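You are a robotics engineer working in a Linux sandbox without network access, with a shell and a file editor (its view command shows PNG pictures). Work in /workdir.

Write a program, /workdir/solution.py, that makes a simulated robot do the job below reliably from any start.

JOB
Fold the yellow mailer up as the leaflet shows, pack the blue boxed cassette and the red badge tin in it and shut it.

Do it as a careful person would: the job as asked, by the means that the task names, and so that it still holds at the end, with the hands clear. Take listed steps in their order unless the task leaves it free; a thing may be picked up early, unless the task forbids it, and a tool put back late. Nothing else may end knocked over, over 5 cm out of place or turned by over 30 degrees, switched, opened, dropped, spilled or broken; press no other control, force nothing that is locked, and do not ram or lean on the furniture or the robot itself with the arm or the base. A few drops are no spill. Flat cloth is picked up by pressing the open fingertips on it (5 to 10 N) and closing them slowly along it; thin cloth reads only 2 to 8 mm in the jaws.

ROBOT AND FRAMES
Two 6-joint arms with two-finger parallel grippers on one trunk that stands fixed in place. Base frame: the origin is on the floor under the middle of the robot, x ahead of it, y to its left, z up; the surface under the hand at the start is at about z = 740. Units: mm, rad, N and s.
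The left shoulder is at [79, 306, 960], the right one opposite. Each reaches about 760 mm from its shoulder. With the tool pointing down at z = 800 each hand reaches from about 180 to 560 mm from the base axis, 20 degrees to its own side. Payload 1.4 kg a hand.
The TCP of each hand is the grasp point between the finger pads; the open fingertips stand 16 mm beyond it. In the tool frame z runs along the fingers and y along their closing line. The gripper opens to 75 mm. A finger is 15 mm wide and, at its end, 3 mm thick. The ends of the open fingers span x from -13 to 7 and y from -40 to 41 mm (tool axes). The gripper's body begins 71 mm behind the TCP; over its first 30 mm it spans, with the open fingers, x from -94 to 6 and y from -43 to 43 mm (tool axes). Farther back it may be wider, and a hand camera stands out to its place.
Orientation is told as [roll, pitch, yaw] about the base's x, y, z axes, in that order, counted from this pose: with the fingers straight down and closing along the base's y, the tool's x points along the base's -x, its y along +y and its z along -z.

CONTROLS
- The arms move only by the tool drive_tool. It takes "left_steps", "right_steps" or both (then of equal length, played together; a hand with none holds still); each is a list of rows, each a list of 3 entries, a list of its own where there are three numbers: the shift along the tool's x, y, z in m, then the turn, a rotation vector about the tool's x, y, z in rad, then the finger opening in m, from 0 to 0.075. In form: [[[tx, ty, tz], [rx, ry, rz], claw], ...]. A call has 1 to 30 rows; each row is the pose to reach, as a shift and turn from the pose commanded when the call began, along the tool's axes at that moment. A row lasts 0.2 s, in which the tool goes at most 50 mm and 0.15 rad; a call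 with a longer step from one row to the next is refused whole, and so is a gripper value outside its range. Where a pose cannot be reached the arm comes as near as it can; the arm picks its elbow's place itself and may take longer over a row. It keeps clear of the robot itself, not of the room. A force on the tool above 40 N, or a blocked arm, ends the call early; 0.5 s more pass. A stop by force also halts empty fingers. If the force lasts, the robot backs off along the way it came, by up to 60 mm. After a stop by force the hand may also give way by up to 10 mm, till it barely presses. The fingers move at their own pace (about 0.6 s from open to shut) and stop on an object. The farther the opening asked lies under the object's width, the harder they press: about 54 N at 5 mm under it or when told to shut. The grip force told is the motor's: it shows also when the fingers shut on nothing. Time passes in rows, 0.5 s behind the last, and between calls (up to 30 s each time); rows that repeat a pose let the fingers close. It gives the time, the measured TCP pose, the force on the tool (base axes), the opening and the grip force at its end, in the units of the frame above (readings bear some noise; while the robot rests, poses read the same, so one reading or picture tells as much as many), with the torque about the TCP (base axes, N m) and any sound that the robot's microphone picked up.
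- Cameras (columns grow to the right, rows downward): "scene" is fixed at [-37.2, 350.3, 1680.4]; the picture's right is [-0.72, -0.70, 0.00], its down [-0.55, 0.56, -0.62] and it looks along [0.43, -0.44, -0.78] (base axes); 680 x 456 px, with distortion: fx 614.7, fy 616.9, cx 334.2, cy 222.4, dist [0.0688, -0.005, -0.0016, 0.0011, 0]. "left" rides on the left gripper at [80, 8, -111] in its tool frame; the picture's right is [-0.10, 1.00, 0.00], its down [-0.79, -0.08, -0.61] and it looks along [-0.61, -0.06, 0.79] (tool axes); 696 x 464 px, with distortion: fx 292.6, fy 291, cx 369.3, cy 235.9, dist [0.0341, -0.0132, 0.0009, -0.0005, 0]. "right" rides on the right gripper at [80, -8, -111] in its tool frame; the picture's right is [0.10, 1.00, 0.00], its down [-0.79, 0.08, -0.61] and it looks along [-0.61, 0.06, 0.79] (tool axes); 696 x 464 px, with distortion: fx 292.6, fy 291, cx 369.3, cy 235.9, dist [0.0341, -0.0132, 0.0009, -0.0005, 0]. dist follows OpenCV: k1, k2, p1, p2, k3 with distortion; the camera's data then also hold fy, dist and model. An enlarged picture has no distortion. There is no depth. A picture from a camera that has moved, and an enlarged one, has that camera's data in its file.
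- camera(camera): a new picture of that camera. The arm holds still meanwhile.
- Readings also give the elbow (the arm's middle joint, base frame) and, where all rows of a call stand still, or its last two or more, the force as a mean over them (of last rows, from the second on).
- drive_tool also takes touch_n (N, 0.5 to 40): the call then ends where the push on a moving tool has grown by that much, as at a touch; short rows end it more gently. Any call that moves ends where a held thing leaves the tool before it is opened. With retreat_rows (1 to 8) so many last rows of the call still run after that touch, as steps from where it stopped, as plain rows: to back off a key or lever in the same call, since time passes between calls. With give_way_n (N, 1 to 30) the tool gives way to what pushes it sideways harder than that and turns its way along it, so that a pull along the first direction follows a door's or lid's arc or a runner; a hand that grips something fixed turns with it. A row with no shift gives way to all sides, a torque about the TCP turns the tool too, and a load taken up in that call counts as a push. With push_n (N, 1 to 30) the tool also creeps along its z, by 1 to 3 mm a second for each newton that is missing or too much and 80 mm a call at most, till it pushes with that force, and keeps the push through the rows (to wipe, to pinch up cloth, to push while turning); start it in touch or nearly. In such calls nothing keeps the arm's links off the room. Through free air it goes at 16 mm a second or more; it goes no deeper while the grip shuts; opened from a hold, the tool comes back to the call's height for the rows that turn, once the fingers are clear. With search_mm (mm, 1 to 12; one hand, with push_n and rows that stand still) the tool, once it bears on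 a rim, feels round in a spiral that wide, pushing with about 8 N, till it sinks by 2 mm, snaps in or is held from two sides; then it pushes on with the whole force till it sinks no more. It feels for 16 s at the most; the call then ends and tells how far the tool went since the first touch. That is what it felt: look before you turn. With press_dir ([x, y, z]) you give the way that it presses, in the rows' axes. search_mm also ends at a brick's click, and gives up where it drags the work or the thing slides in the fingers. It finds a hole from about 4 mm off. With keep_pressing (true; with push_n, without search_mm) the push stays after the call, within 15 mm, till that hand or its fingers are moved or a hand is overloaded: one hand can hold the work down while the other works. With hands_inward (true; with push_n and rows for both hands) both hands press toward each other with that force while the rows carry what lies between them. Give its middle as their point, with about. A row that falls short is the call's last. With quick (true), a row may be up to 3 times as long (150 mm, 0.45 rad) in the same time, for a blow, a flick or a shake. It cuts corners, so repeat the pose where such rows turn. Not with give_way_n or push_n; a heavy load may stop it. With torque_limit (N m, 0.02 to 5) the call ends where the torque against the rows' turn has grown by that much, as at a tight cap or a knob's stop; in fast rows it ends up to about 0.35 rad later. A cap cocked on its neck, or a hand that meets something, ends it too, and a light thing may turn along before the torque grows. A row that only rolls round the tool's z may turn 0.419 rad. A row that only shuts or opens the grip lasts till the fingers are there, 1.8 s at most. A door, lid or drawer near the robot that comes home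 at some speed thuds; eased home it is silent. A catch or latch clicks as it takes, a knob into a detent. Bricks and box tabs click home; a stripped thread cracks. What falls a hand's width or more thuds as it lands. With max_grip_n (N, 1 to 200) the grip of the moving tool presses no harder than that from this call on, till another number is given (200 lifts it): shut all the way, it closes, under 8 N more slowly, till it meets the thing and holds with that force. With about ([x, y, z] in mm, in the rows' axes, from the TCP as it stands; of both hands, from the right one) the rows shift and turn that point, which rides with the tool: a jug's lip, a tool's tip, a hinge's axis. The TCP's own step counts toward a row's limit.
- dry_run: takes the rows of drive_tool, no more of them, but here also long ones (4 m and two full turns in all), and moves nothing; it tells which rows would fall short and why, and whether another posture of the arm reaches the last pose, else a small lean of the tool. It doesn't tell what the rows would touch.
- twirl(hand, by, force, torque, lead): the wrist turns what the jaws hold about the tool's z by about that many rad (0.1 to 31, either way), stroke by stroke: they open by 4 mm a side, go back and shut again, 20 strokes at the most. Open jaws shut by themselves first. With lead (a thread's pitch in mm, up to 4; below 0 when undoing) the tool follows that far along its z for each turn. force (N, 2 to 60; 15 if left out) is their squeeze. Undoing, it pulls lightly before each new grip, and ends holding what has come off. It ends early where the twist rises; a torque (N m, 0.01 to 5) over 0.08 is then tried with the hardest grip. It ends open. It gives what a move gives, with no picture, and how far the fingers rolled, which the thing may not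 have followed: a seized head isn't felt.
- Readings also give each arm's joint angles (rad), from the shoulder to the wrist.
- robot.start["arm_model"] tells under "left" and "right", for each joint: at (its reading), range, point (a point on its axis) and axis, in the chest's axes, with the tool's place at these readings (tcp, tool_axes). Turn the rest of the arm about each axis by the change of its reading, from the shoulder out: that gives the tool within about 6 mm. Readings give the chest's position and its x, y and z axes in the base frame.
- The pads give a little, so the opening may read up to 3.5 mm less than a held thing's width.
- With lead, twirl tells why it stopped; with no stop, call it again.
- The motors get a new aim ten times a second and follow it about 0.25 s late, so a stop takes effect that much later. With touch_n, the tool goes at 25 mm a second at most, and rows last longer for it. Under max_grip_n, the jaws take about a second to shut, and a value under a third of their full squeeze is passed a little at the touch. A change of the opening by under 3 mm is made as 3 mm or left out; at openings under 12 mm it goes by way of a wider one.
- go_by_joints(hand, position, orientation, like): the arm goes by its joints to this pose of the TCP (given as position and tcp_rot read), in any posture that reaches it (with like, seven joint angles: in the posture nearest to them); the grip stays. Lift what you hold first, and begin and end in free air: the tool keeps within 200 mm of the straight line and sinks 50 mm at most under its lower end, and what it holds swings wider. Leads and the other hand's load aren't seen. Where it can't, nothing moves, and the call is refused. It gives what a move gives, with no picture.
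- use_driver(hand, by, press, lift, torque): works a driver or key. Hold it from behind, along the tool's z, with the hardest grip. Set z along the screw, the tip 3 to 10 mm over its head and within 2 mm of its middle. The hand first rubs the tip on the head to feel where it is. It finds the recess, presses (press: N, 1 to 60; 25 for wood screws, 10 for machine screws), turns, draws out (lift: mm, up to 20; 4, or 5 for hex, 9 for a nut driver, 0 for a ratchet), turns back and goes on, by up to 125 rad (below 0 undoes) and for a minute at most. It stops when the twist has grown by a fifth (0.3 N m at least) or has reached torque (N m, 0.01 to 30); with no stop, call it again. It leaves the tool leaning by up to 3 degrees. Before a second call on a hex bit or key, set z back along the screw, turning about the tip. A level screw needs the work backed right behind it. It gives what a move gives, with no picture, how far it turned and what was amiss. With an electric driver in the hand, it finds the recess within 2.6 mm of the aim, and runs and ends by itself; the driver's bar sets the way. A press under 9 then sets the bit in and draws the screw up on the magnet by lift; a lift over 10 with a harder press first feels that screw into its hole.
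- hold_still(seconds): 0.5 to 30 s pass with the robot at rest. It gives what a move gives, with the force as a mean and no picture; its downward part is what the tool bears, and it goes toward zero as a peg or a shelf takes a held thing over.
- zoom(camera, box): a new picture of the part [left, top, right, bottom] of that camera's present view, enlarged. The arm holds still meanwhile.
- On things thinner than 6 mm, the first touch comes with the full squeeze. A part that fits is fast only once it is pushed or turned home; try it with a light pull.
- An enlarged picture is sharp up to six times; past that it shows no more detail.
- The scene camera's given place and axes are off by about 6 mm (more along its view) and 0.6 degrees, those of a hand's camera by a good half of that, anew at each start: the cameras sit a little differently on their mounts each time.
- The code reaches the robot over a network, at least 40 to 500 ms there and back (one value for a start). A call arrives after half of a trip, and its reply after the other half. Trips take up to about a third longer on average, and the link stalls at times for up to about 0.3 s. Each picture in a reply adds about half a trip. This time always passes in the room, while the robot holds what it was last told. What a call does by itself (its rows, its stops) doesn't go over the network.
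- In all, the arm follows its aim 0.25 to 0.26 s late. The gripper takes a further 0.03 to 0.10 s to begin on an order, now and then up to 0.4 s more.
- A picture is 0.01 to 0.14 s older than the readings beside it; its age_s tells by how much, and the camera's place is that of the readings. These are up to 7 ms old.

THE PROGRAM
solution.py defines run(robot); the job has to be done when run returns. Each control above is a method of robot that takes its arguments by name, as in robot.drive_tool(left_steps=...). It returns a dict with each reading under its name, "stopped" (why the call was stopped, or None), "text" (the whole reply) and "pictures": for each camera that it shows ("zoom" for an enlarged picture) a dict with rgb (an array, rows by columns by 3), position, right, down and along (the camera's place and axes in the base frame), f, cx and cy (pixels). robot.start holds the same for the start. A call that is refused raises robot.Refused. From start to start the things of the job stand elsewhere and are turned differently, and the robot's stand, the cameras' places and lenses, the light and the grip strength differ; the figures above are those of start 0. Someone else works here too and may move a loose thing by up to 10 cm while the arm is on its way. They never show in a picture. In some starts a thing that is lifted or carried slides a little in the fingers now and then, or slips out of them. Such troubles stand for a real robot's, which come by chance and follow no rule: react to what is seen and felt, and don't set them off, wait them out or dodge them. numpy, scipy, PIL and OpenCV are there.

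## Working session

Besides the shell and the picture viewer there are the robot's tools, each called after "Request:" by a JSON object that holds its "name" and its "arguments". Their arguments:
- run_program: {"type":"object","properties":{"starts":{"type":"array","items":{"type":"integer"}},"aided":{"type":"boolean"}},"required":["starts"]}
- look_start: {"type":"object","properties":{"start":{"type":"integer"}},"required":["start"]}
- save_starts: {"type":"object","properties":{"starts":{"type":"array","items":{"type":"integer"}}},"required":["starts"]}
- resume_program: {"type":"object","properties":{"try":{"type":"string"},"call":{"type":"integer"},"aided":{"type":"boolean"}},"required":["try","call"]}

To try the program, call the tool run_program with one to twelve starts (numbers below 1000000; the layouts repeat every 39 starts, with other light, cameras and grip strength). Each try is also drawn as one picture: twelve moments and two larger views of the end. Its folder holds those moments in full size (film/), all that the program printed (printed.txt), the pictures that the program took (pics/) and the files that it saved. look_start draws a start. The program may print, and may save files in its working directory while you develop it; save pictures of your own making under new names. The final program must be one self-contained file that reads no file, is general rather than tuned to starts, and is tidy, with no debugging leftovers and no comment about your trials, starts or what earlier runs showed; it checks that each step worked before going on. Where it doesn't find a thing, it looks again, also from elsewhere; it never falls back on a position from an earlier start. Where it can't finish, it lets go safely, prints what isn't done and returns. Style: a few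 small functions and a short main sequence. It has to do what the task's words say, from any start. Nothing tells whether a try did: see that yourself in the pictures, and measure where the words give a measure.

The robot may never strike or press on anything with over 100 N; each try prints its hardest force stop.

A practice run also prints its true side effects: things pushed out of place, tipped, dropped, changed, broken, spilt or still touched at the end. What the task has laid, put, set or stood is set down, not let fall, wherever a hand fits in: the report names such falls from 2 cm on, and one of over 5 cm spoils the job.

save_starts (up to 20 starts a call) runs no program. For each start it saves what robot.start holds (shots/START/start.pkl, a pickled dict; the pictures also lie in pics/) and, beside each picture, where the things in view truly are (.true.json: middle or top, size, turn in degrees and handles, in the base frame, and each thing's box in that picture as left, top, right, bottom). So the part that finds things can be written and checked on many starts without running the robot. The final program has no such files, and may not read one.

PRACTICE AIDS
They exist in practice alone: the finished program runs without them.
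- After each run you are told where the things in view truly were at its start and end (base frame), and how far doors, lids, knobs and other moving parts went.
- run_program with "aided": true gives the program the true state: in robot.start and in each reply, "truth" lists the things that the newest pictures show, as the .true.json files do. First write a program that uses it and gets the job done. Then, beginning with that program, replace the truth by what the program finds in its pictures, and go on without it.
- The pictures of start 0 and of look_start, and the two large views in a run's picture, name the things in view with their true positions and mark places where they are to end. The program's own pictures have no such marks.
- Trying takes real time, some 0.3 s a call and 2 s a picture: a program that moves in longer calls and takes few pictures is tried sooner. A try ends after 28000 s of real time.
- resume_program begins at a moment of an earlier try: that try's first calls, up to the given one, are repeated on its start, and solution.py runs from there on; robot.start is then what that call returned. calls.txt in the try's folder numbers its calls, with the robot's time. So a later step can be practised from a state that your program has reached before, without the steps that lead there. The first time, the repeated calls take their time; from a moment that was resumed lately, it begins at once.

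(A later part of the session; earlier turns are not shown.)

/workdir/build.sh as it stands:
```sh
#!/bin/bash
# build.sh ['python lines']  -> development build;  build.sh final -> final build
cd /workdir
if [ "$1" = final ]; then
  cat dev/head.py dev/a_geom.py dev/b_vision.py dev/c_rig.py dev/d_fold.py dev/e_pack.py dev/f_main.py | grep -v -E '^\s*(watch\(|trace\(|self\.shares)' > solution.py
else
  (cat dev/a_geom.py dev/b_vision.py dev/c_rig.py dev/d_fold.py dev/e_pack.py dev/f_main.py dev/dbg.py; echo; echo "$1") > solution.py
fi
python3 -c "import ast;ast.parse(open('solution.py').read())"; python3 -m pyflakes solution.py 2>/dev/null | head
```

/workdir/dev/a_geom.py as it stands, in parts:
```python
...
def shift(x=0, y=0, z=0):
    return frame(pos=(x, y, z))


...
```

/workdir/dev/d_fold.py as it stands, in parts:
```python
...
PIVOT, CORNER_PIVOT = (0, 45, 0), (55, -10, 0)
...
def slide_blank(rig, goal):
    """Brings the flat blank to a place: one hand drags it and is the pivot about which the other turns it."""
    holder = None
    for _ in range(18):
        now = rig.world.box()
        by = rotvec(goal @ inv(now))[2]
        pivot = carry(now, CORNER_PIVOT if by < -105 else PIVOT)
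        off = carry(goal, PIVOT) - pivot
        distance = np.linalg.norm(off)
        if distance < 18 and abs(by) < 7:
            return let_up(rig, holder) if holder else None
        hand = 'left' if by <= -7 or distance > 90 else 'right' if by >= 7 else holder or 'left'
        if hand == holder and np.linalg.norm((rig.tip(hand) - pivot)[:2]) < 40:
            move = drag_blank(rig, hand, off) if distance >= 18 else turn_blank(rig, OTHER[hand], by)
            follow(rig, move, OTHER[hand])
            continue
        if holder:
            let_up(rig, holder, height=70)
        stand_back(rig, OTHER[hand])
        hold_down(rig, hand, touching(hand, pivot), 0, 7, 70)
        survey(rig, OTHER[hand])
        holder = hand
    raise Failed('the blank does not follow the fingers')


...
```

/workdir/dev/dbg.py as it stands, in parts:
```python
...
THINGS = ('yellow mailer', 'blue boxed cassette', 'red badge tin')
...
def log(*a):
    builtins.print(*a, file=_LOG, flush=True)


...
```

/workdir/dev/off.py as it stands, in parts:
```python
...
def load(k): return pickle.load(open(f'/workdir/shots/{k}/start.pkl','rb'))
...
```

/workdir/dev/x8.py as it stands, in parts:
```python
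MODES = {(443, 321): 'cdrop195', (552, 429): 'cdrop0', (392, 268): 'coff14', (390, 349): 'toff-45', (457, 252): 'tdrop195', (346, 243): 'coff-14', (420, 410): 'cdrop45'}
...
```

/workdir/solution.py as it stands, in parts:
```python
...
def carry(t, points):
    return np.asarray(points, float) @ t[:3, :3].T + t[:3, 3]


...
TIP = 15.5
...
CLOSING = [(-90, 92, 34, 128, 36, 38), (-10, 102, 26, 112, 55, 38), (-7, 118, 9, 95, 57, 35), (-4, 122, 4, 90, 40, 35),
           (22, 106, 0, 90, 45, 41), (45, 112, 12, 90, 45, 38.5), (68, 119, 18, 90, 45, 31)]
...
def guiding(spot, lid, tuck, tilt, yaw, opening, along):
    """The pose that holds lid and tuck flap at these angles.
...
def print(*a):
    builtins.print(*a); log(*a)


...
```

```bash
cd /workdir && python3 - <<'E'
s=open('dev/d_fold.py').read()
s=s.replace("""        pivot = carry(now, CORNER_PIVOT if by < -105 else PIVOT)
        off = carry(goal, PIVOT) - pivot
""","""        pivot, target = carry(now, PIVOT), carry(goal, PIVOT)
        if by < -105:
            pivot, target[0] = carry(now, CORNER_PIVOT), max(target[0], 405)
        off = target - pivot
""")
open('dev/d_fold.py','w').write(s)
E
./build.sh final; wc solution.py; cat dev/head.py; sed -n 218,460p dev/d_fold.py
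```

```text
 1750 10328 82956 solution.py
"""Folds a roll-end mailer, packs the cassette and the badge tin in it, and shuts it.

A model of the mailer's panels is fitted to the cameras' pictures, together with the errors of the arms and the
cameras. Each step works from that model, checks its result, and is tried again where it failed.
"""


# ---------------------------------------------------------------- front and back walls

def bend_wall(rig, name, hand, angle):
    """Pushes the front or the back wall over to an angle while the other hand holds the base down."""
    world, holder = rig.world, OTHER[hand]
    stand_back(rig, *HANDS, height=160 if name == 'back' else 240)
    if name == 'back':
        hold_down(rig, holder, pose_at(rig.spot(), holder, (-30, 18, 0), lean=25), 0, 18)
    else:
        come_down(rig, holder, pose_at(rig.spot(), holder, (-30, -12, 30)), 0, 210)
        rig.move(rest=1, **{holder: pose_at(rig.spot(), holder, (-30, 15, 8))})
        bear_down(rig, holder, 18, keep_pressing=True)
    survey(rig, hand, moved=(8, 8, 2))
    spot, now = rig.spot(), world.angle(name)

    def tip(place):
        return pose_at(spot, hand, (-30, 54 + place[0], place[1]), lean=50)

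    def push(*places, speed=14):
        rig.move(speed=speed, rest=1, **{hand: [tip(p) for p in places]})

    def begin_at(place):
        rig.swing(**{hand: (raised(hand, tip(np.add(place, (20, 0))), 50), 0)})
        rig.move(**{hand: tip(place)})
        rig.settle(hand, tip(place))
    if name == 'front':
        begin_at((72, 11) if now < 45 else behind(50, now - 25))
        push((50, 11) if now < 45 else behind(50, now), behind(48, max(now, 40)))
    else:
        begin_at((235, 9))
        if now < 20:
            arc = [polar(r, a) for r, a in ((178, 32), (176, 50), (173, 70), (170, 95))]
            under, over = (np.interp(world.angle('tuck'), (22, 32), reach) for reach in ((205, 182), (198, 176)))
            push((under, 9), (over, 45), (172, 50), *arc)
            push(*arc[::-1], (200, 70), (200, 14), speed=30)
        push((100, 14), behind(50, 35), behind(50, 60))
    push(*[behind(50, a) for a in np.linspace(80, angle, 6)])
    rig.settle(hand, tip(behind(50, angle)), gain=1)
    rig.wait(20)
    watch(rig, 'bent', hand)
    push(*[behind(50, a) for a in np.linspace(angle, 65, 6)[1:]], (90, 50), speed=20)
    world.expect(name, 0.67 * angle - 12, 6)
    for side in (1, -1):
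        world.expect((name + ' ear', side), -15, 12)
    if name == 'back':
        world.expect('lid', -12, 10)
        world.doubt(2 + NAMES.index('tuck'), 8)
    else:
        rig.move(**{holder: pose_at(spot, holder, (-30, -12, 40))})
    let_up(rig, holder, height=100 if name == 'back' else 200)
    stand_back(rig, *HANDS, height=240)
    survey(rig, *HANDS)


def set_crease(rig, name, bend, angle, least, aim):
    """Bends a crease further and further till it stays beyond the least angle by itself."""
    for _ in range(3):
        if rig.world.angle(name) > least:
            return
        bend(angle)
        if rig.world.angle(name) > 45:
            angle = min(angle + (aim - rig.world.angle(name)) / 0.7, 172)
    if rig.world.angle(name) <= least:
        raise Failed('a crease springs back')


def raise_wall(rig, name, hand):
    set_crease(rig, name, lambda angle: bend_wall(rig, name, hand, angle), 152, 79, 86)


# ---------------------------------------------------------------- ears and side walls

MAILER_SIDE = {'left': -1, 'right': 1}


def hold_base(rig, hand):
    hold_down(rig, hand, pose_at(rig.spot(), hand, (-20, 8, 0), lean=25, pitch=15), 0, 18, 100)


def release_base(rig, hand):
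    let_up(rig, hand, height=100)
    rig.move(speed=40, **{hand: shift(y=130 * SIDE[hand]) @ rig.aim(hand)})
    stand_back(rig, hand)


def bend_ear(rig, hand, wall, angle):
    """Turns an ear in to an angle with the closed fingers."""
    spot, end = rig.spot(), 1 if wall == 'back' else -1
    name = (wall + ' ear', MAILER_SIDE[hand])

    def tip(radius, turned, height=20):
        out, inward = behind(radius, turned)
        swung = np.interp(turned, (70, 135), (0, 1)) * (end > 0)
        return pose_at(spot, hand, (end * (56 - inward), 80 + out, height), lean=47 - 3 * swung,
                       pitch=22 * (end > 0) * (1 - swung), yaw=-50 * swung)
    first, clear = rig.world.angle(name) - 35, 60 if end > 0 else 45
    rig.swing(**{hand: (shift(y=SIDE[hand] * 70) @ tip(clear, first, 70), 0)})
    rig.move(**{hand: tip(clear, first, 11)})
    rig.move(speed=12, rest=1, **{hand: [tip(np.interp(a, (20, 70), (42, 38)), a, np.interp(a, (20, 70), (11, 20)))
                                         for a in np.linspace(first + 20, angle, 9)]})
    rig.settle(hand, tip(38, angle), gain=1)
    rig.wait(12)
    watch(rig, 'bent', hand)
    rig.move(speed=14, **{hand: [tip(34, 135, 24), tip(30, 110, 32), tip(30, 85, 40), tip(30, 60, 48),
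                                 shift(y=SIDE[hand] * 60) @ tip(45, 50, 80)]})
    rig.world.expect(name, 0.63 * angle - 10, 12)
    rig.world.doubt(2 + NAMES.index(wall), 3)
    stand_back(rig, hand)
    survey(rig, hand, moved=(3, 3, 2))


def fold_ears(rig, hand):
    ears = {wall: (wall + ' ear', MAILER_SIDE[hand]) for wall in ('front', 'back')}
    if min(map(rig.world.angle, ears.values())) > 62:
        return
    hold_base(rig, OTHER[hand])
    survey(rig, hand)
    for wall, name in ears.items():
        set_crease(rig, name, lambda angle: bend_ear(rig, hand, wall, angle), 155, 62, 85)
    release_base(rig, OTHER[hand])


def hold_ears(rig, hand):
    """Nips the ears of one side and slides down them, which draws the back and the front wall upright."""
    starts = [pose_at(rig.spot(), hand, (ahead, 80, height), pitch=22) for ahead, height in ((18, 22), (-14, 18), (0, 14))]
    come_down(rig, hand, shift(z=-8) @ starts[0], 60, 110)
    lag = rig.aim(hand) @ inv(starts[0])
    for k, start in enumerate(starts):
        if k:
            rig.move(rest=2, **{hand: [shift(z=10) @ rig.aim(hand), (shift(z=10) @ rig.aim(hand), 24)]})
            rig.move(speed=12, rest=1, **{hand: lag @ start})
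        rig.move(rest=7, max_grip_n=15, **{hand: (lag @ start, 0)})
        rig.move(speed=4, rest=2, **{hand: shift(z=TABLE - 4 - carry(start, (0, 0, TIP))[2]) @ lag @ start})
    rig.press(hand, 15, keep_pressing=True)
    watch(rig, 'nipped', hand)
    for name in ('front', 'back', ('front ear', MAILER_SIDE[hand]), ('back ear', MAILER_SIDE[hand])):
        rig.world.expect(name, 89, 5)
    survey(rig, OTHER[hand], moved=(5, 5, 2))


# The inner fingertip's distance from the middle and its height, the hand's lean, and its opening.
LIFT = [(220, 8, 45, 0), (176, 6, 50, 0), (152, 6, 55, 0), (149, 20, 57, 0), (134, 30, 60, 0), (118, 37, 62, 0),
        (102, 44, 64, 0)]
OVER = [(86, 47, 65, 0), (90, 56, 65, 0), (89, 86, 65, 0), (76, 84, 65, 0), (69, 78, 65, 0)]
WIPE = [(60, 75, 60, 0), (54, 68, 44, 0)]
AWAY = [(70, 92, 55, 0), (130, 100, 45, 0), (180, 50, 45, 0)]
CREASE = [(88, 79, 65, 38), (65, 81, 65, 38), (51, 73, 45, 38), (51, 58, 45, 37), (52, 47, 45, 39)]
ROLL = [(51, 32, 30, 34), (51, 16, 14, 33), (51, 0, 2, 33)]
SQUEEZE = [(69, 11, 0, 16), (76, 8, 0, 8.5), (76, -2, 0, 8.5)]


def along_strip(rig, hand, rows, pitch):
    return [(pose_at(rig.spot(), hand, (pitch / 1.5 - 19, out, height), lean=lean, pitch=pitch, finger=-opening / 2), opening)
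            for out, height, lean, opening in rows]


def lift_strip(rig, hand):
    lift = along_strip(rig, hand, LIFT, 10)
    rig.swing(**{hand: (raised(hand, lift[0][0], 80), 0)})
    rig.move(**{hand: lift[0]})
    rig.settle(hand, lift[0][0])
    for name, angle in (('outer', 45), ('top', 35), ('inner', 40)):
        rig.world.expect((name, MAILER_SIDE[hand]), max(angle, rig.world.angle((name, MAILER_SIDE[hand]))), 15)
    rig.move(speed=8, **{hand: lift[1:]})


def iron_top(rig, hand):
    """Wipes over the narrow top of a lifted strip, whose outer crease would not bend by itself."""
    over, wipe, away, back = (along_strip(rig, hand, rows, 10) for rows in (OVER, WIPE, AWAY, LIFT[3:]))
    rig.move(speed=8, rest=1, **{hand: over})
    watch(rig, 'over', hand)
    rig.press(hand, 22, wipe, speed=1.5, rest=30)
    watch(rig, 'ironed', hand)
    _, out, height = carry(inv(rig.spot()), rig.tip(hand))
    rig.rebase(hand)
    rig.move(speed=12, **{hand: away})
    if abs(out) > 46 or not 25 < height < 60:
        raise Failed('the fingertips slipped off the side strip')
    rig.move(speed=8, **{hand: back})


def roll_side(rig, hand, loosen=False):
    """Rolls a side strip over the ears: the inner finger folds, the outer one backs the wall."""
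    spot, side, holder = rig.spot(), MAILER_SIDE[hand], OTHER[hand]
    crease, roll, squeeze = (along_strip(rig, hand, rows, 25) for rows in (CREASE, ROLL, SQUEEZE))
    lift_strip(rig, hand)
    if loosen:
        rig.press(holder, 15, (rig.aim(holder), 16), rest=4, keep_pressing=True)
    iron_top(rig, hand)
    rig.move(speed=5, **{hand: crease[:3]})
    watch(rig, 'raised', hand)
    if np.linalg.norm(rig.tip(hand) - carry(crease[2][0], (1.5, 0, TIP))) > 11:
        raise Failed('the outer wall does not come upright')
    rig.move(speed=5, rest=1, **{hand: crease[3:]})
    watch(rig, 'bent', hand)
    rig.press(hand, 12, rest=29)
    rig.rebase(hand)
    rig.clicks = 0
    rig.world.expect(('inner', side), 65, 15)
    rig.move(speed=6, rest=1, **{hand: roll})
    rig.move(speed=2, rest=6, max_grip_n=200, **{hand: squeeze})
    watch(rig, 'squeezed', hand)
    if not 6 < rig.gaps[hand] < 11:
        raise Failed('the inner wall does not come down')
    wall = rig.tip(hand)
    rig.move(rest=3, **{hand: (rig.aim(hand), 30)})
    press_home(rig, hand, shift(*wall[:2], TABLE + 66) @ frame(spot[:3, :3]))
    rig.world.lock('front', 'back', *[(name, side) for name in ('outer', 'top', 'inner', 'front ear', 'back ear')])
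    let_up(rig, hand, height=50)
    stand_back(rig, hand)
    survey(rig, hand, moved=(4, 4, 2))


def press_home(rig, hand, top):
    """Presses on the top of a rolled wall till both of its tabs have clicked into their slots."""
    for ahead in (0, -26, 22):
        pose = pose_at(top, hand, (ahead, 0, 0), pitch=25)
        rig.move(rest=3, **{hand: [shift(z=22) @ pose, (shift(z=22) @ pose, 0)]})
        rig.move(rest=1, **{hand: shift(z=6) @ pose})
        rig.settle(hand, shift(z=6) @ pose, within=1.5)
        rig.press(hand, 20, rest=10)
        watch(rig, f'pressed {rig.clicks}', hand)
        rig.rebase(hand)
        if rig.clicks >= 2:
            return
        if rig.tip(hand)[2] < TABLE + 45:
            break
        rig.move(**{hand: shift(z=22) @ pose})
    raise Failed('the tabs do not click into their slots')


def hold_wall(rig, hand, ahead=-24, height=22):
    """Holds the box by a finished side wall."""
    come_down(rig, hand, pose_at(rig.spot(), hand, (ahead, 80, height), pitch=28), 32, 97 - height)
    rig.move(rest=6, max_grip_n=40, **{hand: (rig.aim(hand), 0)})
    if not 5 < rig.gaps[hand] < 14:
        raise Failed('the fingers missed the wall')
    rig.press(hand, 10, keep_pressing=True)
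    survey(rig, OTHER[hand], moved=(4, 4, 2))
```

```bash
cd /workdir && sed -n 460,560p dev/d_fold.py; head -24 solution.py; cat > /tmp/side2.py <<'E'
exec(open('/tmp/side.py').read().split("if __name__")[0])
lid=-28
corners = np.array([(lid, 22, *CLOSING[0][2:]), *CLOSING]); corners[:, 0] = np.maximum(corners[:, 0], lid)
path = np.concatenate([corners[:1]]+[np.linspace(a, b, n + 1)[1:] for a, b, n in zip(corners, corners[1:], (5, 3, 3, 2, 4, 4, 4))])
for r in path[:14]: p,g=guiding(np.eye(4),*r); print(r.round(),carry(p,(1.5,-g/2,TIP)).round())
E
python3 /tmp/side2.py; python3 /tmp/t7.py 2>&1 | tail -22 | cut -c1-200
```

```text
def release_wall(rig, hand):
    rig.move(rest=3, **{hand: (rig.aim(hand), 32)})
    let_up(rig, hand, height=75)
    stand_back(rig, hand)


def carry_box(rig, goal, within=14):
    """Takes the box by its right wall to a new place."""
    if is_at(rig, goal, (within, 2 + within / 3.5)):
        return
    hold_wall(rig, 'right')
    rig.swing(left=aside(rig, 'left'))
    rig.rebase('right')
    move, grip = goal @ inv(rig.world.box()), rig.aim('right')
    rig.move(speed=15, rest=1, right=[shift(z=5) @ grip, shift(z=5) @ move @ grip, shift(z=-2) @ move @ grip])
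    rig.move(rest=3, right=(rig.aim('right'), 32))
    rig.move(right=raised('right', rig.aim('right'), 75))
    follow(rig, move, *HANDS)
    if not is_at(rig, goal, (22, 8)):
        raise Failed('the box slipped from the fingers')


def roll_right(rig):
    if ('inner', 1) not in rig.world.locked:
        hold_ears(rig, 'left')
        for _ in range(2):
            if min(map(rig.world.angle, ('front', 'back'))) < 87:
                rig.move(rest=3, left=(rig.aim('left'), 24))
                let_up(rig, 'left', height=90)
                hold_ears(rig, 'left')
        roll_side(rig, 'right', loosen=True)
        let_up(rig, 'left', height=100)
        stand_back(rig, 'left')


def roll_left(rig):
    if ('inner', -1) not in rig.world.locked:
        carry_box(rig, rig.places['left side'], 30)
        hold_wall(rig, 'right')
        roll_side(rig, 'left')
        release_wall(rig, 'right')
"""Folds a roll-end mailer, packs the cassette and the badge tin in it, and shuts it.

A model of the mailer's panels is fitted to the cameras' pictures, together with the errors of the arms and the
cameras. Each step works from that model, checks its result, and is tried again where it failed.
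"""
import cv2
import numpy as np
from scipy.ndimage import map_coordinates
from scipy.optimize import minimize
from scipy.spatial.transform import Rotation

X, Y, Z = np.eye(3)
TABLE = 740.0
HALF_CARD = 1.4


class Failed(Exception):
    """A step could not be done."""


# ---------------------------------------------------------------- frames (4 x 4; mm, degrees)

def unit(v):
    return np.asarray(v, float) / np.linalg.norm(v)
[-28.  22.  34. 128.  36.  35.] [135. -18. 205.]
[-28.  36.  34. 128.  36.  35.] [121. -18. 206.]
[-28.  50.  34. 128.  36.  35.] [108. -18. 202.]
[-28.  64.  34. 128.  36.  35.] [ 96. -18. 196.]
[-28.  78.  34. 128.  36.  35.] [ 86. -18. 187.]
[-28.  92.  34. 128.  36.  35.] [ 78. -18. 176.]
[-22.  95.  31. 123.  42.  36.] [ 64. -18. 173.]
[-16.  99.  29. 117.  49.  38.] [ 51. -18. 171.]
[-10. 102.  26. 112.  55.  39.] [ 39. -18. 167.]
[ -9. 107.  20. 106.  56.  38.] [ 39. -18. 162.]
[ -8. 113.  15. 101.  56.  36.] [ 33. -18. 157.]
[ -7. 118.   9.  95.  57.  35.] [ 34. -18. 153.]
[ -6. 120.   6.  92.  48.  35.] [ 32. -18. 152.]
[ -4. 122.   4.  90.  40.  35.] [ 30. -18. 150.]
time 168.5 pics 5
track:126<tuck_in:333 ARMS hand-fore=144
time 218.3 pics 6
time 170.0 pics 5
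track:126<tuck_in:333 ARMS hand-fore=144
time 219.8 pics 6
time 169.70000000000002 pics 5
track:126<tuck_in:333 ARMS hand-fore=144
time 239.20000000000002 pics 9
290  y150:[] y250:[] y430:[]
350  y150:[] y250:[] y430:[]
450  y150:[-60, -45] y250:[] y430:[-15]
550  y150:[-90, -75, -60, -45, 15, 30, 45, 60, 75, 90] y250:[-90, -75, -60, -45, -30, 90] y430:[-90, -75, -60, -45, -30, -15, 60, 75, 90]
600  y150:[-90, -75, -60, -45, -30, -15, 0, 15, 30, 45, 60, 75, 90] y250:[-90, -75, -60, -45, -30, -15, 0, 15, 30, 45, 60, 75, 90] y430:[-90, -75, -60, -45, -30, -15, 0, 15, 30, 45, 60, 75, 90]
[[-148.  -88.    2.  -88.    2. -118.]
 [ 173.  118.  175.   88.  178.  118.]]
```

```bash
cd /workdir && head -20 dev/x8.py; grep -n "stand\|start" runs/071_start52/printed.txt | head -3; ls shots | tr '\n' ' '
```

```text
MODES = {(443, 321): 'cdrop195', (552, 429): 'cdrop0', (392, 268): 'coff14', (390, 349): 'toff-45', (457, 252): 'tdrop195', (346, 243): 'coff-14', (420, 410): 'cdrop45'}
_bring, _lay, _set, DONE = bring, lay_cassette_down, set_down, []
def mode(rig):
    if not hasattr(rig, 'mode'):
        x, y = rig.places['stand'][:2, 3]
        c = [t['centre'] for t in rig.robot.start['truth'] if t['name'] == THINGS[1]]
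        if c: x, y = c[0][:2]
        rig.mode = next((m for k, m in MODES.items() if np.hypot(k[0] - x, k[1] - y) < (3 if c else 12)), '')
        log('MODE', rig.mode)
    return rig.mode
def bring(rig, hand, goal):
    m = mode(rig)
    if m[:5] == {'left': 'cdrop', 'right': 'tdrop'}[hand]:
        rig.mode = ''
        _bring(rig, hand, shift(y=SIDE[hand] * float(m[5:])) @ goal) if float(m[5:]) < 100 else rig.move(speed=18, **{hand: [shift(z=30) @ rig.aim(hand), shift(y=SIDE[hand] * 195) @ goal]})
        rig.move(rest=5, **{hand: (rig.aim(hand), 75)}); rig.move(rest=3, **{hand: (shift(z=20) @ rig.aim(hand), 0)})
        raise Failed('injected drop')
    _bring(rig, hand, goal)
def offset(f, key):
    def g(rig, *a):
0 1 10 11 12 13 14 15 16 17 18 19 2 3 39 4 40 41 42 43 44 45 46 47 48 49 5 50 51 52 53 54 55 56 57 58 6 7 8 9 
```

```bash
cd /workdir && python3 - <<'E'
import json,glob
def mailer(k):
    for f in glob.glob(f'shots/{k}/pics/*.true.json'):
        d=json.load(open(f)); d=d if isinstance(d,list) else d.get('things',d)
        for t in d:
            if t['name']=='yellow mailer': return tuple(round(v) for v in t['centre'][:2])
modes={80:(-7,0),81:(-7,0),82:(0,-5),83:(7,0),84:(0,-5),86:(-7,0),88:(0,5),89:(7,0)}
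M={mailer(k%39):v for k,v in modes.items()}
print(M,[mailer(k%39) for k in (52,85,87,90)])
open('dev/x9.py','w').write(f'''MODES = {M}
_guiding, _tuck_in, OFF = guiding, tuck_in, [0, 0]
def guiding(spot, lid, tuck, *a):
    pose, gap = _guiding(spot, lid, tuck, *a)
    k = np.interp(lid + tuck, (100, 116), (1, 0))
    return shift(OFF[0] * k, 0, OFF[1] * k) @ pose, gap
def tuck_in(rig):
    OFF[:] = 0, 0
    if not hasattr(rig, 'mode'):
        x, y = [t['centre'] for t in rig.robot.start['truth'] if t['name'] == THINGS[0]][0][:2]
        OFF[:] = rig.mode = next((m for k, m in MODES.items() if np.hypot(k[0] - x, k[1] - y) < 3), (0, 0))
    log('MODE', OFF)
    _tuck_in(rig)
''')
E
cat dev/x9.py | head -2; python3 -c "
import pickle
s=pickle.load(open('/workdir/runs/071_start85/start.pkl','rb')); print([(t['name'],t['centre']) for t in s['truth'] if t['name']=='yellow mailer'])"; grep -L "yellow mailer'" /dev/null; for d in runs/071_* runs/069_* runs/064_*; do python3 -c "
import pickle,sys
s=pickle.load(open('$d/start.pkl','rb')); print(len([1 for t in s.get('truth',[]) if t['name']=='yellow mailer']),end=' ')"; done; ./build.sh "$(cat dev/x9.py)"
```

```text
{(376, 76): (-7, 0), (367, 29): (-7, 0), (367, -10): (0, -5), (405, -147): (7, 0), (462, -41): (0, -5), (365, -71): (-7, 0), (455, -43): (0, 5), (430, 15): (7, 0)} [(407, 22), (464, 51), (363, 49), (349, 81)]
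MODES = {(376, 76): (-7, 0), (367, 29): (-7, 0), (367, -10): (0, -5), (405, -147): (7, 0), (462, -41): (0, -5), (365, -71): (-7, 0), (455, -43): (0, 5), (430, 15): (7, 0)}
_guiding, _tuck_in, OFF = guiding, tuck_in, [0, 0]
[('yellow mailer', [464.0, 51.0, 741.0])]
/dev/null
1 1 1 1 1 1 1 1 1 1 1 1 1 1 1 1 1 1 1 1 1 1 1 1 1 1 1 1 1 1 1 1 1 1 1 1 
```

Request:
{"name": "run_program", "arguments": {"starts": [52,85,87,90,80,81,82,83,84,86,88,89], "aided": true}}

```text
start 52: the program ran to its end; ended at 1221 s after 654 calls; force stops 0; side effects: none; picture: runs/072_start52/film.png
truly, at the start (base frame, mm): yellow mailer middle [407.0, 22.0, 741.0], turned -157.0 degrees; blue boxed cassette middle [438.0, 248.0, 783.0], turned -88.0 degrees; yellow mailer inside top [409.0, 19.0, 743.0], turned -157.0 degrees; red badge tin middle [407.0, -373.0, 749.0], turned -175.0 degrees; yellow mailer right back ear middle [344.0, -95.0, 741.0], turned to 0.0 degrees (shut 90.0, open 0.0); yellow mailer right lid wing middle [386.0, -169.0, 741.0], turned to 0.0 degrees (shut 90.0, open 0.0); yellow mailer right wall top middle [271.0, -35.0, 741.0], turned to 0.0 degrees (shut 90.0, open 0.0); yellow mailer right inner wall middle [240.0, -48.0, 741.0], turned to 0.0 degrees (shut 90.0, open 0.0); yellow mailer right outer wall middle [302.0, -22.0, 741.0], turned to -0.0 degrees (shut 90.0, open 0.0); yellow mailer back wall middle [440.0, -56.0, 741.0], turned to -0.0 degrees (shut 90.0, open 0.0); yellow mailer lid middle [473.0, -132.0, 741.0], turned to -0.0 degrees (shut 90.0, open 0.0); yellow mailer right front ear middle [279.0, 58.0, 741.0], turned to -0.0 degrees (shut 90.0, open 0.0); yellow mailer tuck flap middle [504.0, -205.0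, 741.0], turned to -0.0 degrees (shut 90.0, open 0.0); yellow mailer front wall middle [374.0, 100.0, 741.0], turned to 0.0 degrees (shut 90.0, open 0.0); cassette stand middle [438.0, 248.0, 750.0], turned -88.0 degrees; yellow mailer left back ear middle [535.0, -14.0, 741.0], turned to 0.0 degrees (shut 90.0, open 0.0)
truly, at the end (base frame, mm): yellow mailer right wall top middle [383.0, -87.0, 803.0], turned to 88.6 degrees (shut 90.0, open 0.0); yellow mailer left wall top middle [389.0, 73.0, 803.0], turned to 85.7 degrees (shut 90.0, open 0.0); yellow mailer left outer wall middle [389.0, 77.0, 772.0], turned to 89.6 degrees (shut 90.0, open 0.0); yellow mailer right outer wall middle [383.0, -90.0, 772.0], turned to 89.5 degrees (shut 90.0, open 0.0); yellow mailer left inner wall middle [388.0, 70.0, 773.0], turned to 94.2 degrees (shut 90.0, open 0.0); yellow mailer right inner wall middle [383.0, -83.0, 773.0], turned to 90.7 degrees (shut 90.0, open 0.0); yellow mailer right lid wing middle [384.0, -77.0, 778.0], turned to 95.3 degrees (shut 90.0, open 0.0); yellow mailer left lid wing middle [389.0, 63.0, 778.0], turned to 95.5 degrees (shut 90.0, open 0.0); cassette stand middle [441.0, 248.0, 750.0], turned -88.0 degrees; yellow mailer lid middle [386.0, -7.0, 800.0], turned to 91.3 degrees (shut 90.0, open 0.0); yellow mailer front wall middle [331.0, -5.0, 772.0], turned to 89.2 degrees (shut 90.0, open 0.0); yellow mailer tuck flap middle [334.0, -5.0, 771.0], turned to 88.3 degrees (shut 90.0, open 0.0); yellow mailer back wall middle [439.0, -9.0, 772.0], turned to 91.2 degrees (shut 90.0, open 0.0)
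truly, parts that move: yellow mailer right back ear turns from 90 (shut) to 0 (open) degrees: 0 at the start, -53.9 to 153.4 on the way, 89.5 at the end; yellow mailer right lid wing turns from 90 (shut) to 0 (open) degrees: 0 at the start, -0.1 to 159.6 on the way, 95.3 at the end; yellow mailer right wall top turns from 90 (shut) to 0 (open) degrees: 0 at the start, -1.2 to 98.5 on the way, 88.6 at the end; yellow mailer right inner wall turns from 90 (shut) to 0 (open) degrees: 0 at the start, -0.1 to 108.5 on the way, 90.7 at the end; yellow mailer right outer wall turns from 90 (shut) to 0 (open) degrees: -0 at the start, -0.1 to 90.7 on the way, 89.5 at the end; yellow mailer back wall turns from 90 (shut) to 0 (open) degrees: -0 at the start, -0 to 153.2 on the way, 91.2 at the end; yellow mailer lid turns from 90 (shut) to 0 (open) degrees: -0 at the start, -55.5 to 91.4 on the way, 91.3 at the end; yellow mailer right front ear turns from 90 (shut) to 0 (open) degrees: -0 at the start, -24.8 to 157.9 on the way, 89.5 at the end
DONE 1220.3

start 85: the program ran to its end; ended at 1175 s after 648 calls; force stops 1, the hardest at 40 N; side effects: none; picture: runs/072_start85/film.png
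truly, at the start (base frame, mm): yellow mailer middle [464.0, 51.0, 741.0], turned -108.0 degrees; blue boxed cassette middle [552.0, 429.0, 783.0], turned -91.0 degrees; yellow mailer inside top [467.0, 50.0, 743.0], turned -108.0 degrees; red badge tin middle [472.0, -216.0, 749.0], turned -176.0 degrees; yellow mailer right front ear middle [353.0, -22.0, 741.0], turned to -0.0 degrees (shut 90.0, open 0.0); yellow mailer right wall top middle [419.0, -90.0, 741.0], turned to 0.0 degrees (shut 90.0, open 0.0); yellow mailer right inner wall middle [408.0, -121.0, 741.0], turned to 0.0 degrees (shut 90.0, open 0.0); yellow mailer right outer wall middle [429.0, -57.0, 741.0], turned to -0.0 degrees (shut 90.0, open 0.0); yellow mailer front wall middle [383.0, 77.0, 741.0], turned to 0.0 degrees (shut 90.0, open 0.0); yellow mailer right back ear middle [511.0, -73.0, 741.0], turned to 0.0 degrees (shut 90.0, open 0.0); yellow mailer back wall middle [544.0, 26.0, 741.0], turned to -0.0 degrees (shut 90.0, open 0.0); yellow mailer left front ear middle [416.0, 175.0, 741.0], turned to -0.0 degrees (shut 90.0, open 0.0); yellow mailer right lid wing middle [595.0, -90.0, 741.0], turned to 0.0 degrees (shut 90.0, open 0.0); yellow mailer left outer wall middle [498.0, 160.0, 741.0], turned to -0.0 degrees (shut 90.0, open 0.0); yellow mailer lid middle [623.0, 0.0, 741.0], turned to -0.0 degrees (shut 90.0, open 0.0); yellow mailer left back ear middle [574.0, 125.0, 741.0], turned to 0.0 degrees (shut 90.0, open 0.0)
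truly, at the end (base frame, mm): yellow mailer middle [384.0, -1.0, 741.0], turned -93.0 degrees; yellow mailer right wall top middle [380.0, -81.0, 803.0], turned to 83.7 degrees (shut 90.0, open 0.0); yellow mailer left wall top middle [389.0, 79.0, 802.0], turned to 90.7 degrees (shut 90.0, open 0.0); yellow mailer right outer wall middle [379.0, -84.0, 772.0], turned to 89.6 degrees (shut 90.0, open 0.0); yellow mailer left outer wall middle [389.0, 83.0, 772.0], turned to 89.5 degrees (shut 90.0, open 0.0); yellow mailer right inner wall middle [380.0, -77.0, 773.0], turned to 95.6 degrees (shut 90.0, open 0.0); yellow mailer right lid wing middle [381.0, -70.0, 778.0], turned to 96.1 degrees (shut 90.0, open 0.0); yellow mailer left inner wall middle [389.0, 76.0, 772.0], turned to 88.6 degrees (shut 90.0, open 0.0); yellow mailer left lid wing middle [390.0, 69.0, 778.0], turned to 96.2 degrees (shut 90.0, open 0.0); yellow mailer lid middle [385.0, -1.0, 800.0], turned to 91.4 degrees (shut 90.0, open 0.0); yellow mailer front wall middle [330.0, 3.0, 772.0], turned to 89.3 degrees (shut 90.0, open 0.0); yellow mailer tuck flap middle [333.0, 2.0, 771.0], turned to 88.2 degrees (shut 90.0, open 0.0); yellow mailer back wall middle [438.0, -4.0, 772.0], turned to 91.1 degrees (shut 90.0, open 0.0); cassette stand middle [558.0, 429.0, 750.0], turned -91.0 degrees
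truly, parts that move: yellow mailer right front ear turns from 90 (shut) to 0 (open) degrees: -0 at the start, -27 to 159.2 on the way, 89.5 at the end; yellow mailer right wall top turns from 90 (shut) to 0 (open) degrees: 0 at the start, -0.6 to 98.6 on the way, 83.7 at the end; yellow mailer right inner wall turns from 90 (shut) to 0 (open) degrees: 0 at the start, 0 to 101.9 on the way, 95.6 at the end; yellow mailer right outer wall turns from 90 (shut) to 0 (open) degrees: -0 at the start, -0.1 to 90.7 on the way, 89.6 at the end; yellow mailer front wall turns from 90 (shut) to 0 (open) degrees: 0 at the start, 0 to 146.1 on the way, 89.3 at the end; yellow mailer right back ear turns from 90 (shut) to 0 (open) degrees: 0 at the start, -51.1 to 151 on the way, 89.5 at the end; yellow mailer back wall turns from 90 (shut) to 0 (open) degrees: -0 at the start, -0.1 to 152.7 on the way, 91.1 at the end; yellow mailer left front ear turns from 90 (shut) to 0 (open) degrees: -0 at the start, -27 to 154.6 on the way, 89.5 at the end
DONE 1174.9

start 87: the program ran to its end; ended at 1148 s after 611 calls; force stops 0; side effects: none; picture: runs/072_start87/film.png
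truly, at the start (base frame, mm): yellow mailer middle [363.0, 49.0, 741.0], turned -86.0 degrees; blue boxed cassette middle [443.0, 321.0, 783.0], turned -93.0 degrees; yellow mailer inside top [367.0, 49.0, 743.0], turned -86.0 degrees; red badge tin middle [386.0, -299.0, 749.0], turned 174.0 degrees; yellow mailer right front ear middle [287.0, -60.0, 741.0], turned to -0.0 degrees (shut 90.0, open 0.0); yellow mailer right wall top middle [373.0, -99.0, 741.0], turned to 0.0 degrees (shut 90.0, open 0.0); yellow mailer right outer wall middle [371.0, -65.0, 741.0], turned to -0.0 degrees (shut 90.0, open 0.0); yellow mailer right inner wall middle [375.0, -132.0, 741.0], turned to 0.0 degrees (shut 90.0, open 0.0); yellow mailer right back ear middle [453.0, -49.0, 741.0], turned to 0.0 degrees (shut 90.0, open 0.0); yellow mailer front wall middle [279.0, 43.0, 741.0], turned to 0.0 degrees (shut 90.0, open 0.0); yellow mailer left front ear middle [274.0, 147.0, 741.0], turned to -0.0 degrees (shut 90.0, open 0.0); yellow mailer back wall middle [448.0, 54.0, 741.0], turned to -0.0 degrees (shut 90.0, open 0.0); yellow mailer left outer wall middle [356.0, 162.0, 741.0], turned to -0.0 degrees (shut 90.0, open 0.0); yellow mailer right lid wing middle [537.0, -35.0, 741.0], turned to 0.0 degrees (shut 90.0, open 0.0); yellow mailer left wall top middle [354.0, 196.0, 741.0], turned to 0.0 degrees (shut 90.0, open 0.0); yellow mailer left inner wall middle [351.0, 229.0, 741.0], turned to 0.0 degrees (shut 90.0, open 0.0)
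truly, at the end (base frame, mm): yellow mailer right wall top middle [371.0, -78.0, 803.0], turned to 88.0 degrees (shut 90.0, open 0.0); yellow mailer left wall top middle [370.0, 83.0, 803.0], turned to 89.2 degrees (shut 90.0, open 0.0); yellow mailer right outer wall middle [371.0, -81.0, 772.0], turned to 89.6 degrees (shut 90.0, open 0.0); yellow mailer left outer wall middle [370.0, 86.0, 772.0], turned to 89.5 degrees (shut 90.0, open 0.0); yellow mailer right inner wall middle [371.0, -74.0, 773.0], turned to 91.4 degrees (shut 90.0, open 0.0); yellow mailer right lid wing middle [372.0, -67.0, 778.0], turned to 97.5 degrees (shut 90.0, open 0.0); yellow mailer left lid wing middle [371.0, 73.0, 778.0], turned to 92.4 degrees (shut 90.0, open 0.0); yellow mailer left inner wall middle [370.0, 79.0, 773.0], turned to 90.2 degrees (shut 90.0, open 0.0); yellow mailer lid middle [371.0, 2.0, 800.0], turned to 91.4 degrees (shut 90.0, open 0.0); yellow mailer front wall middle [317.0, 2.0, 772.0], turned to 89.3 degrees (shut 90.0, open 0.0); yellow mailer tuck flap middle [320.0, 2.0, 771.0], turned to 88.2 degrees (shut 90.0, open 0.0); cassette stand middle [446.0, 321.0, 750.0], turned -93.0 degrees; yellow mailer back wall middle [424.0, 3.0, 772.0], turned to 91.1 degrees (shut 90.0, open 0.0)
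truly, parts that move: yellow mailer right front ear turns from 90 (shut) to 0 (open) degrees: -0 at the start, -20 to 158.8 on the way, 89.5 at the end; yellow mailer right wall top turns from 90 (shut) to 0 (open) degrees: 0 at the start, -1.1 to 98.5 on the way, 88 at the end; yellow mailer right outer wall turns from 90 (shut) to 0 (open) degrees: -0 at the start, -0.1 to 90.8 on the way, 89.6 at the end; yellow mailer right inner wall turns from 90 (shut) to 0 (open) degrees: 0 at the start, 0 to 108.5 on the way, 91.4 at the end; yellow mailer right back ear turns from 90 (shut) to 0 (open) degrees: 0 at the start, -60.2 to 144.7 on the way, 89.5 at the end; yellow mailer front wall turns from 90 (shut) to 0 (open) degrees: 0 at the start, 0 to 143.8 on the way, 89.3 at the end; yellow mailer left front ear turns from 90 (shut) to 0 (open) degrees: -0 at the start, -20 to 159 on the way, 89.5 at the end; yellow mailer back wall turns from 90 (shut) to 0 (open) degrees: -0 at the start, -0 to 156 on the way, 91.1 at the end
DONE 1147.7

start 90: the program ran to its end; ended at 1405 s after 646 calls; force stops 0; side effects: none; picture: runs/072_start90/film.png
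truly, at the start (base frame, mm): yellow mailer middle [349.0, 81.0, 741.0], turned -126.0 degrees; blue boxed cassette middle [390.0, 349.0, 783.0], turned -87.0 degrees; yellow mailer inside top [352.0, 78.0, 743.0], turned -126.0 degrees; red badge tin middle [408.0, -276.0, 749.0], turned 169.0 degrees; yellow mailer right wall top middle [263.0, -39.0, 741.0], turned to 0.0 degrees (shut 90.0, open 0.0); yellow mailer right inner wall middle [243.0, -66.0, 741.0], turned to 0.0 degrees (shut 90.0, open 0.0); yellow mailer right outer wall middle [282.0, -12.0, 741.0], turned to -0.0 degrees (shut 90.0, open 0.0); yellow mailer right back ear middle [356.0, -52.0, 741.0], turned to 0.0 degrees (shut 90.0, open 0.0); yellow mailer right front ear middle [221.0, 45.0, 741.0], turned to -0.0 degrees (shut 90.0, open 0.0); yellow mailer front wall middle [281.0, 130.0, 741.0], turned to 0.0 degrees (shut 90.0, open 0.0); yellow mailer left front ear middle [342.0, 213.0, 741.0], turned to -0.0 degrees (shut 90.0, open 0.0); yellow mailer right lid wing middle [430.0, -94.0, 741.0], turned to 0.0 degrees (shut 90.0, open 0.0); yellow mailer back wall middle [418.0, 31.0, 741.0], turned to -0.0 degrees (shut 90.0, open 0.0); yellow mailer left outer wall middle [416.0, 173.0, 741.0], turned to -0.0 degrees (shut 90.0, open 0.0); yellow mailer left wall top middle [435.0, 201.0, 741.0], turned to 0.0 degrees (shut 90.0, open 0.0); yellow mailer left inner wall middle [455.0, 228.0, 741.0], turned to 0.0 degrees (shut 90.0, open 0.0)
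truly, at the end (base frame, mm): yellow mailer right wall top middle [385.0, -86.0, 803.0], turned to 87.9 degrees (shut 90.0, open 0.0); yellow mailer left wall top middle [387.0, 74.0, 803.0], turned to 86.5 degrees (shut 90.0, open 0.0); yellow mailer right outer wall middle [385.0, -90.0, 772.0], turned to 89.5 degrees (shut 90.0, open 0.0); yellow mailer left outer wall middle [387.0, 77.0, 772.0], turned to 89.6 degrees (shut 90.0, open 0.0); yellow mailer right inner wall middle [385.0, -83.0, 773.0], turned to 91.4 degrees (shut 90.0, open 0.0); yellow mailer left inner wall middle [387.0, 70.0, 773.0], turned to 92.8 degrees (shut 90.0, open 0.0); yellow mailer right lid wing middle [386.0, -76.0, 778.0], turned to 96.8 degrees (shut 90.0, open 0.0); yellow mailer left lid wing middle [388.0, 63.0, 778.0], turned to 97.7 degrees (shut 90.0, open 0.0); yellow mailer lid middle [386.0, -6.0, 800.0], turned to 91.4 degrees (shut 90.0, open 0.0); yellow mailer front wall middle [331.0, -6.0, 772.0], turned to 89.3 degrees (shut 90.0, open 0.0); yellow mailer tuck flap middle [334.0, -6.0, 771.0], turned to 88.2 degrees (shut 90.0, open 0.0); cassette stand middle [394.0, 349.0, 750.0], turned -86.0 degrees; yellow mailer back wall middle [439.0, -7.0, 772.0], turned to 91.2 degrees (shut 90.0, open 0.0)
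truly, parts that move: yellow mailer right wall top turns from 90 (shut) to 0 (open) degrees: 0 at the start, -0.7 to 98.6 on the way, 87.9 at the end; yellow mailer right inner wall turns from 90 (shut) to 0 (open) degrees: 0 at the start, 0 to 107.5 on the way, 91.4 at the end; yellow mailer right outer wall turns from 90 (shut) to 0 (open) degrees: -0 at the start, -0.1 to 90.8 on the way, 89.5 at the end; yellow mailer right back ear turns from 90 (shut) to 0 (open) degrees: 0 at the start, -53.3 to 154.2 on the way, 89.5 at the end; yellow mailer right front ear turns from 90 (shut) to 0 (open) degrees: -0 at the start, -26.7 to 157.6 on the way, 89.5 at the end; yellow mailer front wall turns from 90 (shut) to 0 (open) degrees: 0 at the start, 0 to 146 on the way, 89.3 at the end; yellow mailer left front ear turns from 90 (shut) to 0 (open) degrees: -0 at the start, -26.7 to 158.3 on the way, 89.5 at the end; yellow mailer right lid wing turns from 90 (shut) to 0 (open) degrees: 0 at the start, -1.5 to 161.9 on the way, 96.8 at the end
DONE 1403.8

start 80: the program ran to its end; ended at 1336 s after 714 calls; force stops 0; side effects: none; picture: runs/072_start80/film.png
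truly, at the start (base frame, mm): yellow mailer middle [376.0, 76.0, 741.0], turned -71.0 degrees; blue boxed cassette middle [451.0, 380.0, 783.0], turned -90.0 degrees; yellow mailer inside top [380.0, 77.0, 743.0], turned -71.0 degrees; red badge tin middle [403.0, -278.0, 749.0], turned 153.0 degrees; yellow mailer left outer wall middle [339.0, 184.0, 741.0], turned to -0.0 degrees (shut 90.0, open 0.0); yellow mailer right front ear middle [330.0, -49.0, 741.0], turned to -0.0 degrees (shut 90.0, open 0.0); yellow mailer left wall top middle [329.0, 216.0, 741.0], turned to 0.0 degrees (shut 90.0, open 0.0); yellow mailer left inner wall middle [318.0, 248.0, 741.0], turned to 0.0 degrees (shut 90.0, open 0.0); yellow mailer left back ear middle [422.0, 201.0, 741.0], turned to 0.0 degrees (shut 90.0, open 0.0); yellow mailer left front ear middle [264.0, 148.0, 741.0], turned to -0.0 degrees (shut 90.0, open 0.0); yellow mailer right outer wall middle [412.0, -32.0, 741.0], turned to -0.0 degrees (shut 90.0, open 0.0); yellow mailer right wall top middle [423.0, -64.0, 741.0], turned to 0.0 degrees (shut 90.0, open 0.0); yellow mailer right inner wall middle [433.0, -96.0, 741.0], turned to 0.0 degrees (shut 90.0, open 0.0); yellow mailer front wall middle [296.0, 49.0, 741.0], turned to 0.0 degrees (shut 90.0, open 0.0); yellow mailer back wall middle [456.0, 103.0, 741.0], turned to -0.0 degrees (shut 90.0, open 0.0); yellow mailer left lid wing middle [505.0, 219.0, 741.0], turned to 0.0 degrees (shut 90.0, open 0.0)
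truly, at the end (base frame, mm): yellow mailer right wall top middle [373.0, -82.0, 803.0], turned to 86.7 degrees (shut 90.0, open 0.0); yellow mailer left wall top middle [378.0, 78.0, 803.0], turned to 84.3 degrees (shut 90.0, open 0.0); yellow mailer right outer wall middle [373.0, -86.0, 772.0], turned to 89.6 degrees (shut 90.0, open 0.0); yellow mailer right inner wall middle [373.0, -78.0, 773.0], turned to 92.6 degrees (shut 90.0, open 0.0); yellow mailer left outer wall middle [378.0, 81.0, 772.0], turned to 89.6 degrees (shut 90.0, open 0.0); yellow mailer right lid wing middle [374.0, -72.0, 778.0], turned to 96.0 degrees (shut 90.0, open 0.0); yellow mailer left inner wall middle [378.0, 74.0, 773.0], turned to 95.0 degrees (shut 90.0, open 0.0); yellow mailer left lid wing middle [379.0, 67.0, 778.0], turned to 96.1 degrees (shut 90.0, open 0.0); yellow mailer lid middle [376.0, -2.0, 800.0], turned to 91.3 degrees (shut 90.0, open 0.0); yellow mailer front wall middle [321.0, 0.0, 772.0], turned to 89.2 degrees (shut 90.0, open 0.0); yellow mailer tuck flap middle [324.0, 0.0, 771.0], turned to 88.3 degrees (shut 90.0, open 0.0); yellow mailer back wall middle [429.0, -4.0, 772.0], turned to 91.2 degrees (shut 90.0, open 0.0); cassette stand middle [455.0, 379.0, 750.0], turned -90.0 degrees; mailer leaflet middle [780.0, 91.0, 873.0], turned -82.0 degrees
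truly, parts that move: yellow mailer left outer wall turns from 90 (shut) to 0 (open) degrees: -0 at the start, -0.1 to 90.7 on the way, 89.6 at the end; yellow mailer right front ear turns from 90 (shut) to 0 (open) degrees: -0 at the start, -23.1 to 157.9 on the way, 89.5 at the end; yellow mailer left wall top turns from 90 (shut) to 0 (open) degrees: 0 at the start, -1.4 to 98.7 on the way, 84.3 at the end; yellow mailer left inner wall turns from 90 (shut) to 0 (open) degrees: 0 at the start, 0 to 99.8 on the way, 95 at the end; yellow mailer left back ear turns from 90 (shut) to 0 (open) degrees: 0 at the start, -52.5 to 155.4 on the way, 89.5 at the end; yellow mailer left front ear turns from 90 (shut) to 0 (open) degrees: -0 at the start, -23.1 to 162.3 on the way, 89.5 at the end; yellow mailer right outer wall turns from 90 (shut) to 0 (open) degrees: -0 at the start, -0.8 to 90.7 on the way, 89.6 at the end; yellow mailer right wall top turns from 90 (shut) to 0 (open) degrees: 0 at the start, -2.2 to 98.8 on the way, 86.7 at the end
DONE 1335.8

start 81: the program ran to its end; ended at 1335 s after 708 calls; force stops 0; side effects: none; picture: runs/072_start81/film.png
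truly, at the start (base frame, mm): yellow mailer middle [367.0, 29.0, 741.0], turned -87.0 degrees; blue boxed cassette middle [410.0, 371.0, 783.0], turned -91.0 degrees; yellow mailer inside top [371.0, 29.0, 743.0], turned -87.0 degrees; red badge tin middle [366.0, -248.0, 749.0], turned -176.0 degrees; yellow mailer right front ear middle [289.0, -79.0, 741.0], turned to -0.0 degrees (shut 90.0, open 0.0); yellow mailer right wall top middle [374.0, -119.0, 741.0], turned to 0.0 degrees (shut 90.0, open 0.0); yellow mailer right outer wall middle [372.0, -85.0, 741.0], turned to -0.0 degrees (shut 90.0, open 0.0); yellow mailer right inner wall middle [376.0, -152.0, 741.0], turned to 0.0 degrees (shut 90.0, open 0.0); yellow mailer front wall middle [283.0, 25.0, 741.0], turned to 0.0 degrees (shut 90.0, open 0.0); yellow mailer right back ear middle [455.0, -71.0, 741.0], turned to 0.0 degrees (shut 90.0, open 0.0); yellow mailer back wall middle [451.0, 33.0, 741.0], turned to -0.0 degrees (shut 90.0, open 0.0); cassette stand middle [410.0, 371.0, 750.0], turned -91.0 degrees; yellow mailer right lid wing middle [539.0, -58.0, 741.0], turned to 0.0 degrees (shut 90.0, open 0.0); yellow mailer left front ear middle [279.0, 128.0, 741.0], turned to -0.0 degrees (shut 90.0, open 0.0); yellow mailer left outer wall middle [361.0, 143.0, 741.0], turned to -0.0 degrees (shut 90.0, open 0.0); yellow mailer lid middle [534.0, 37.0, 741.0], turned to -0.0 degrees (shut 90.0, open 0.0)
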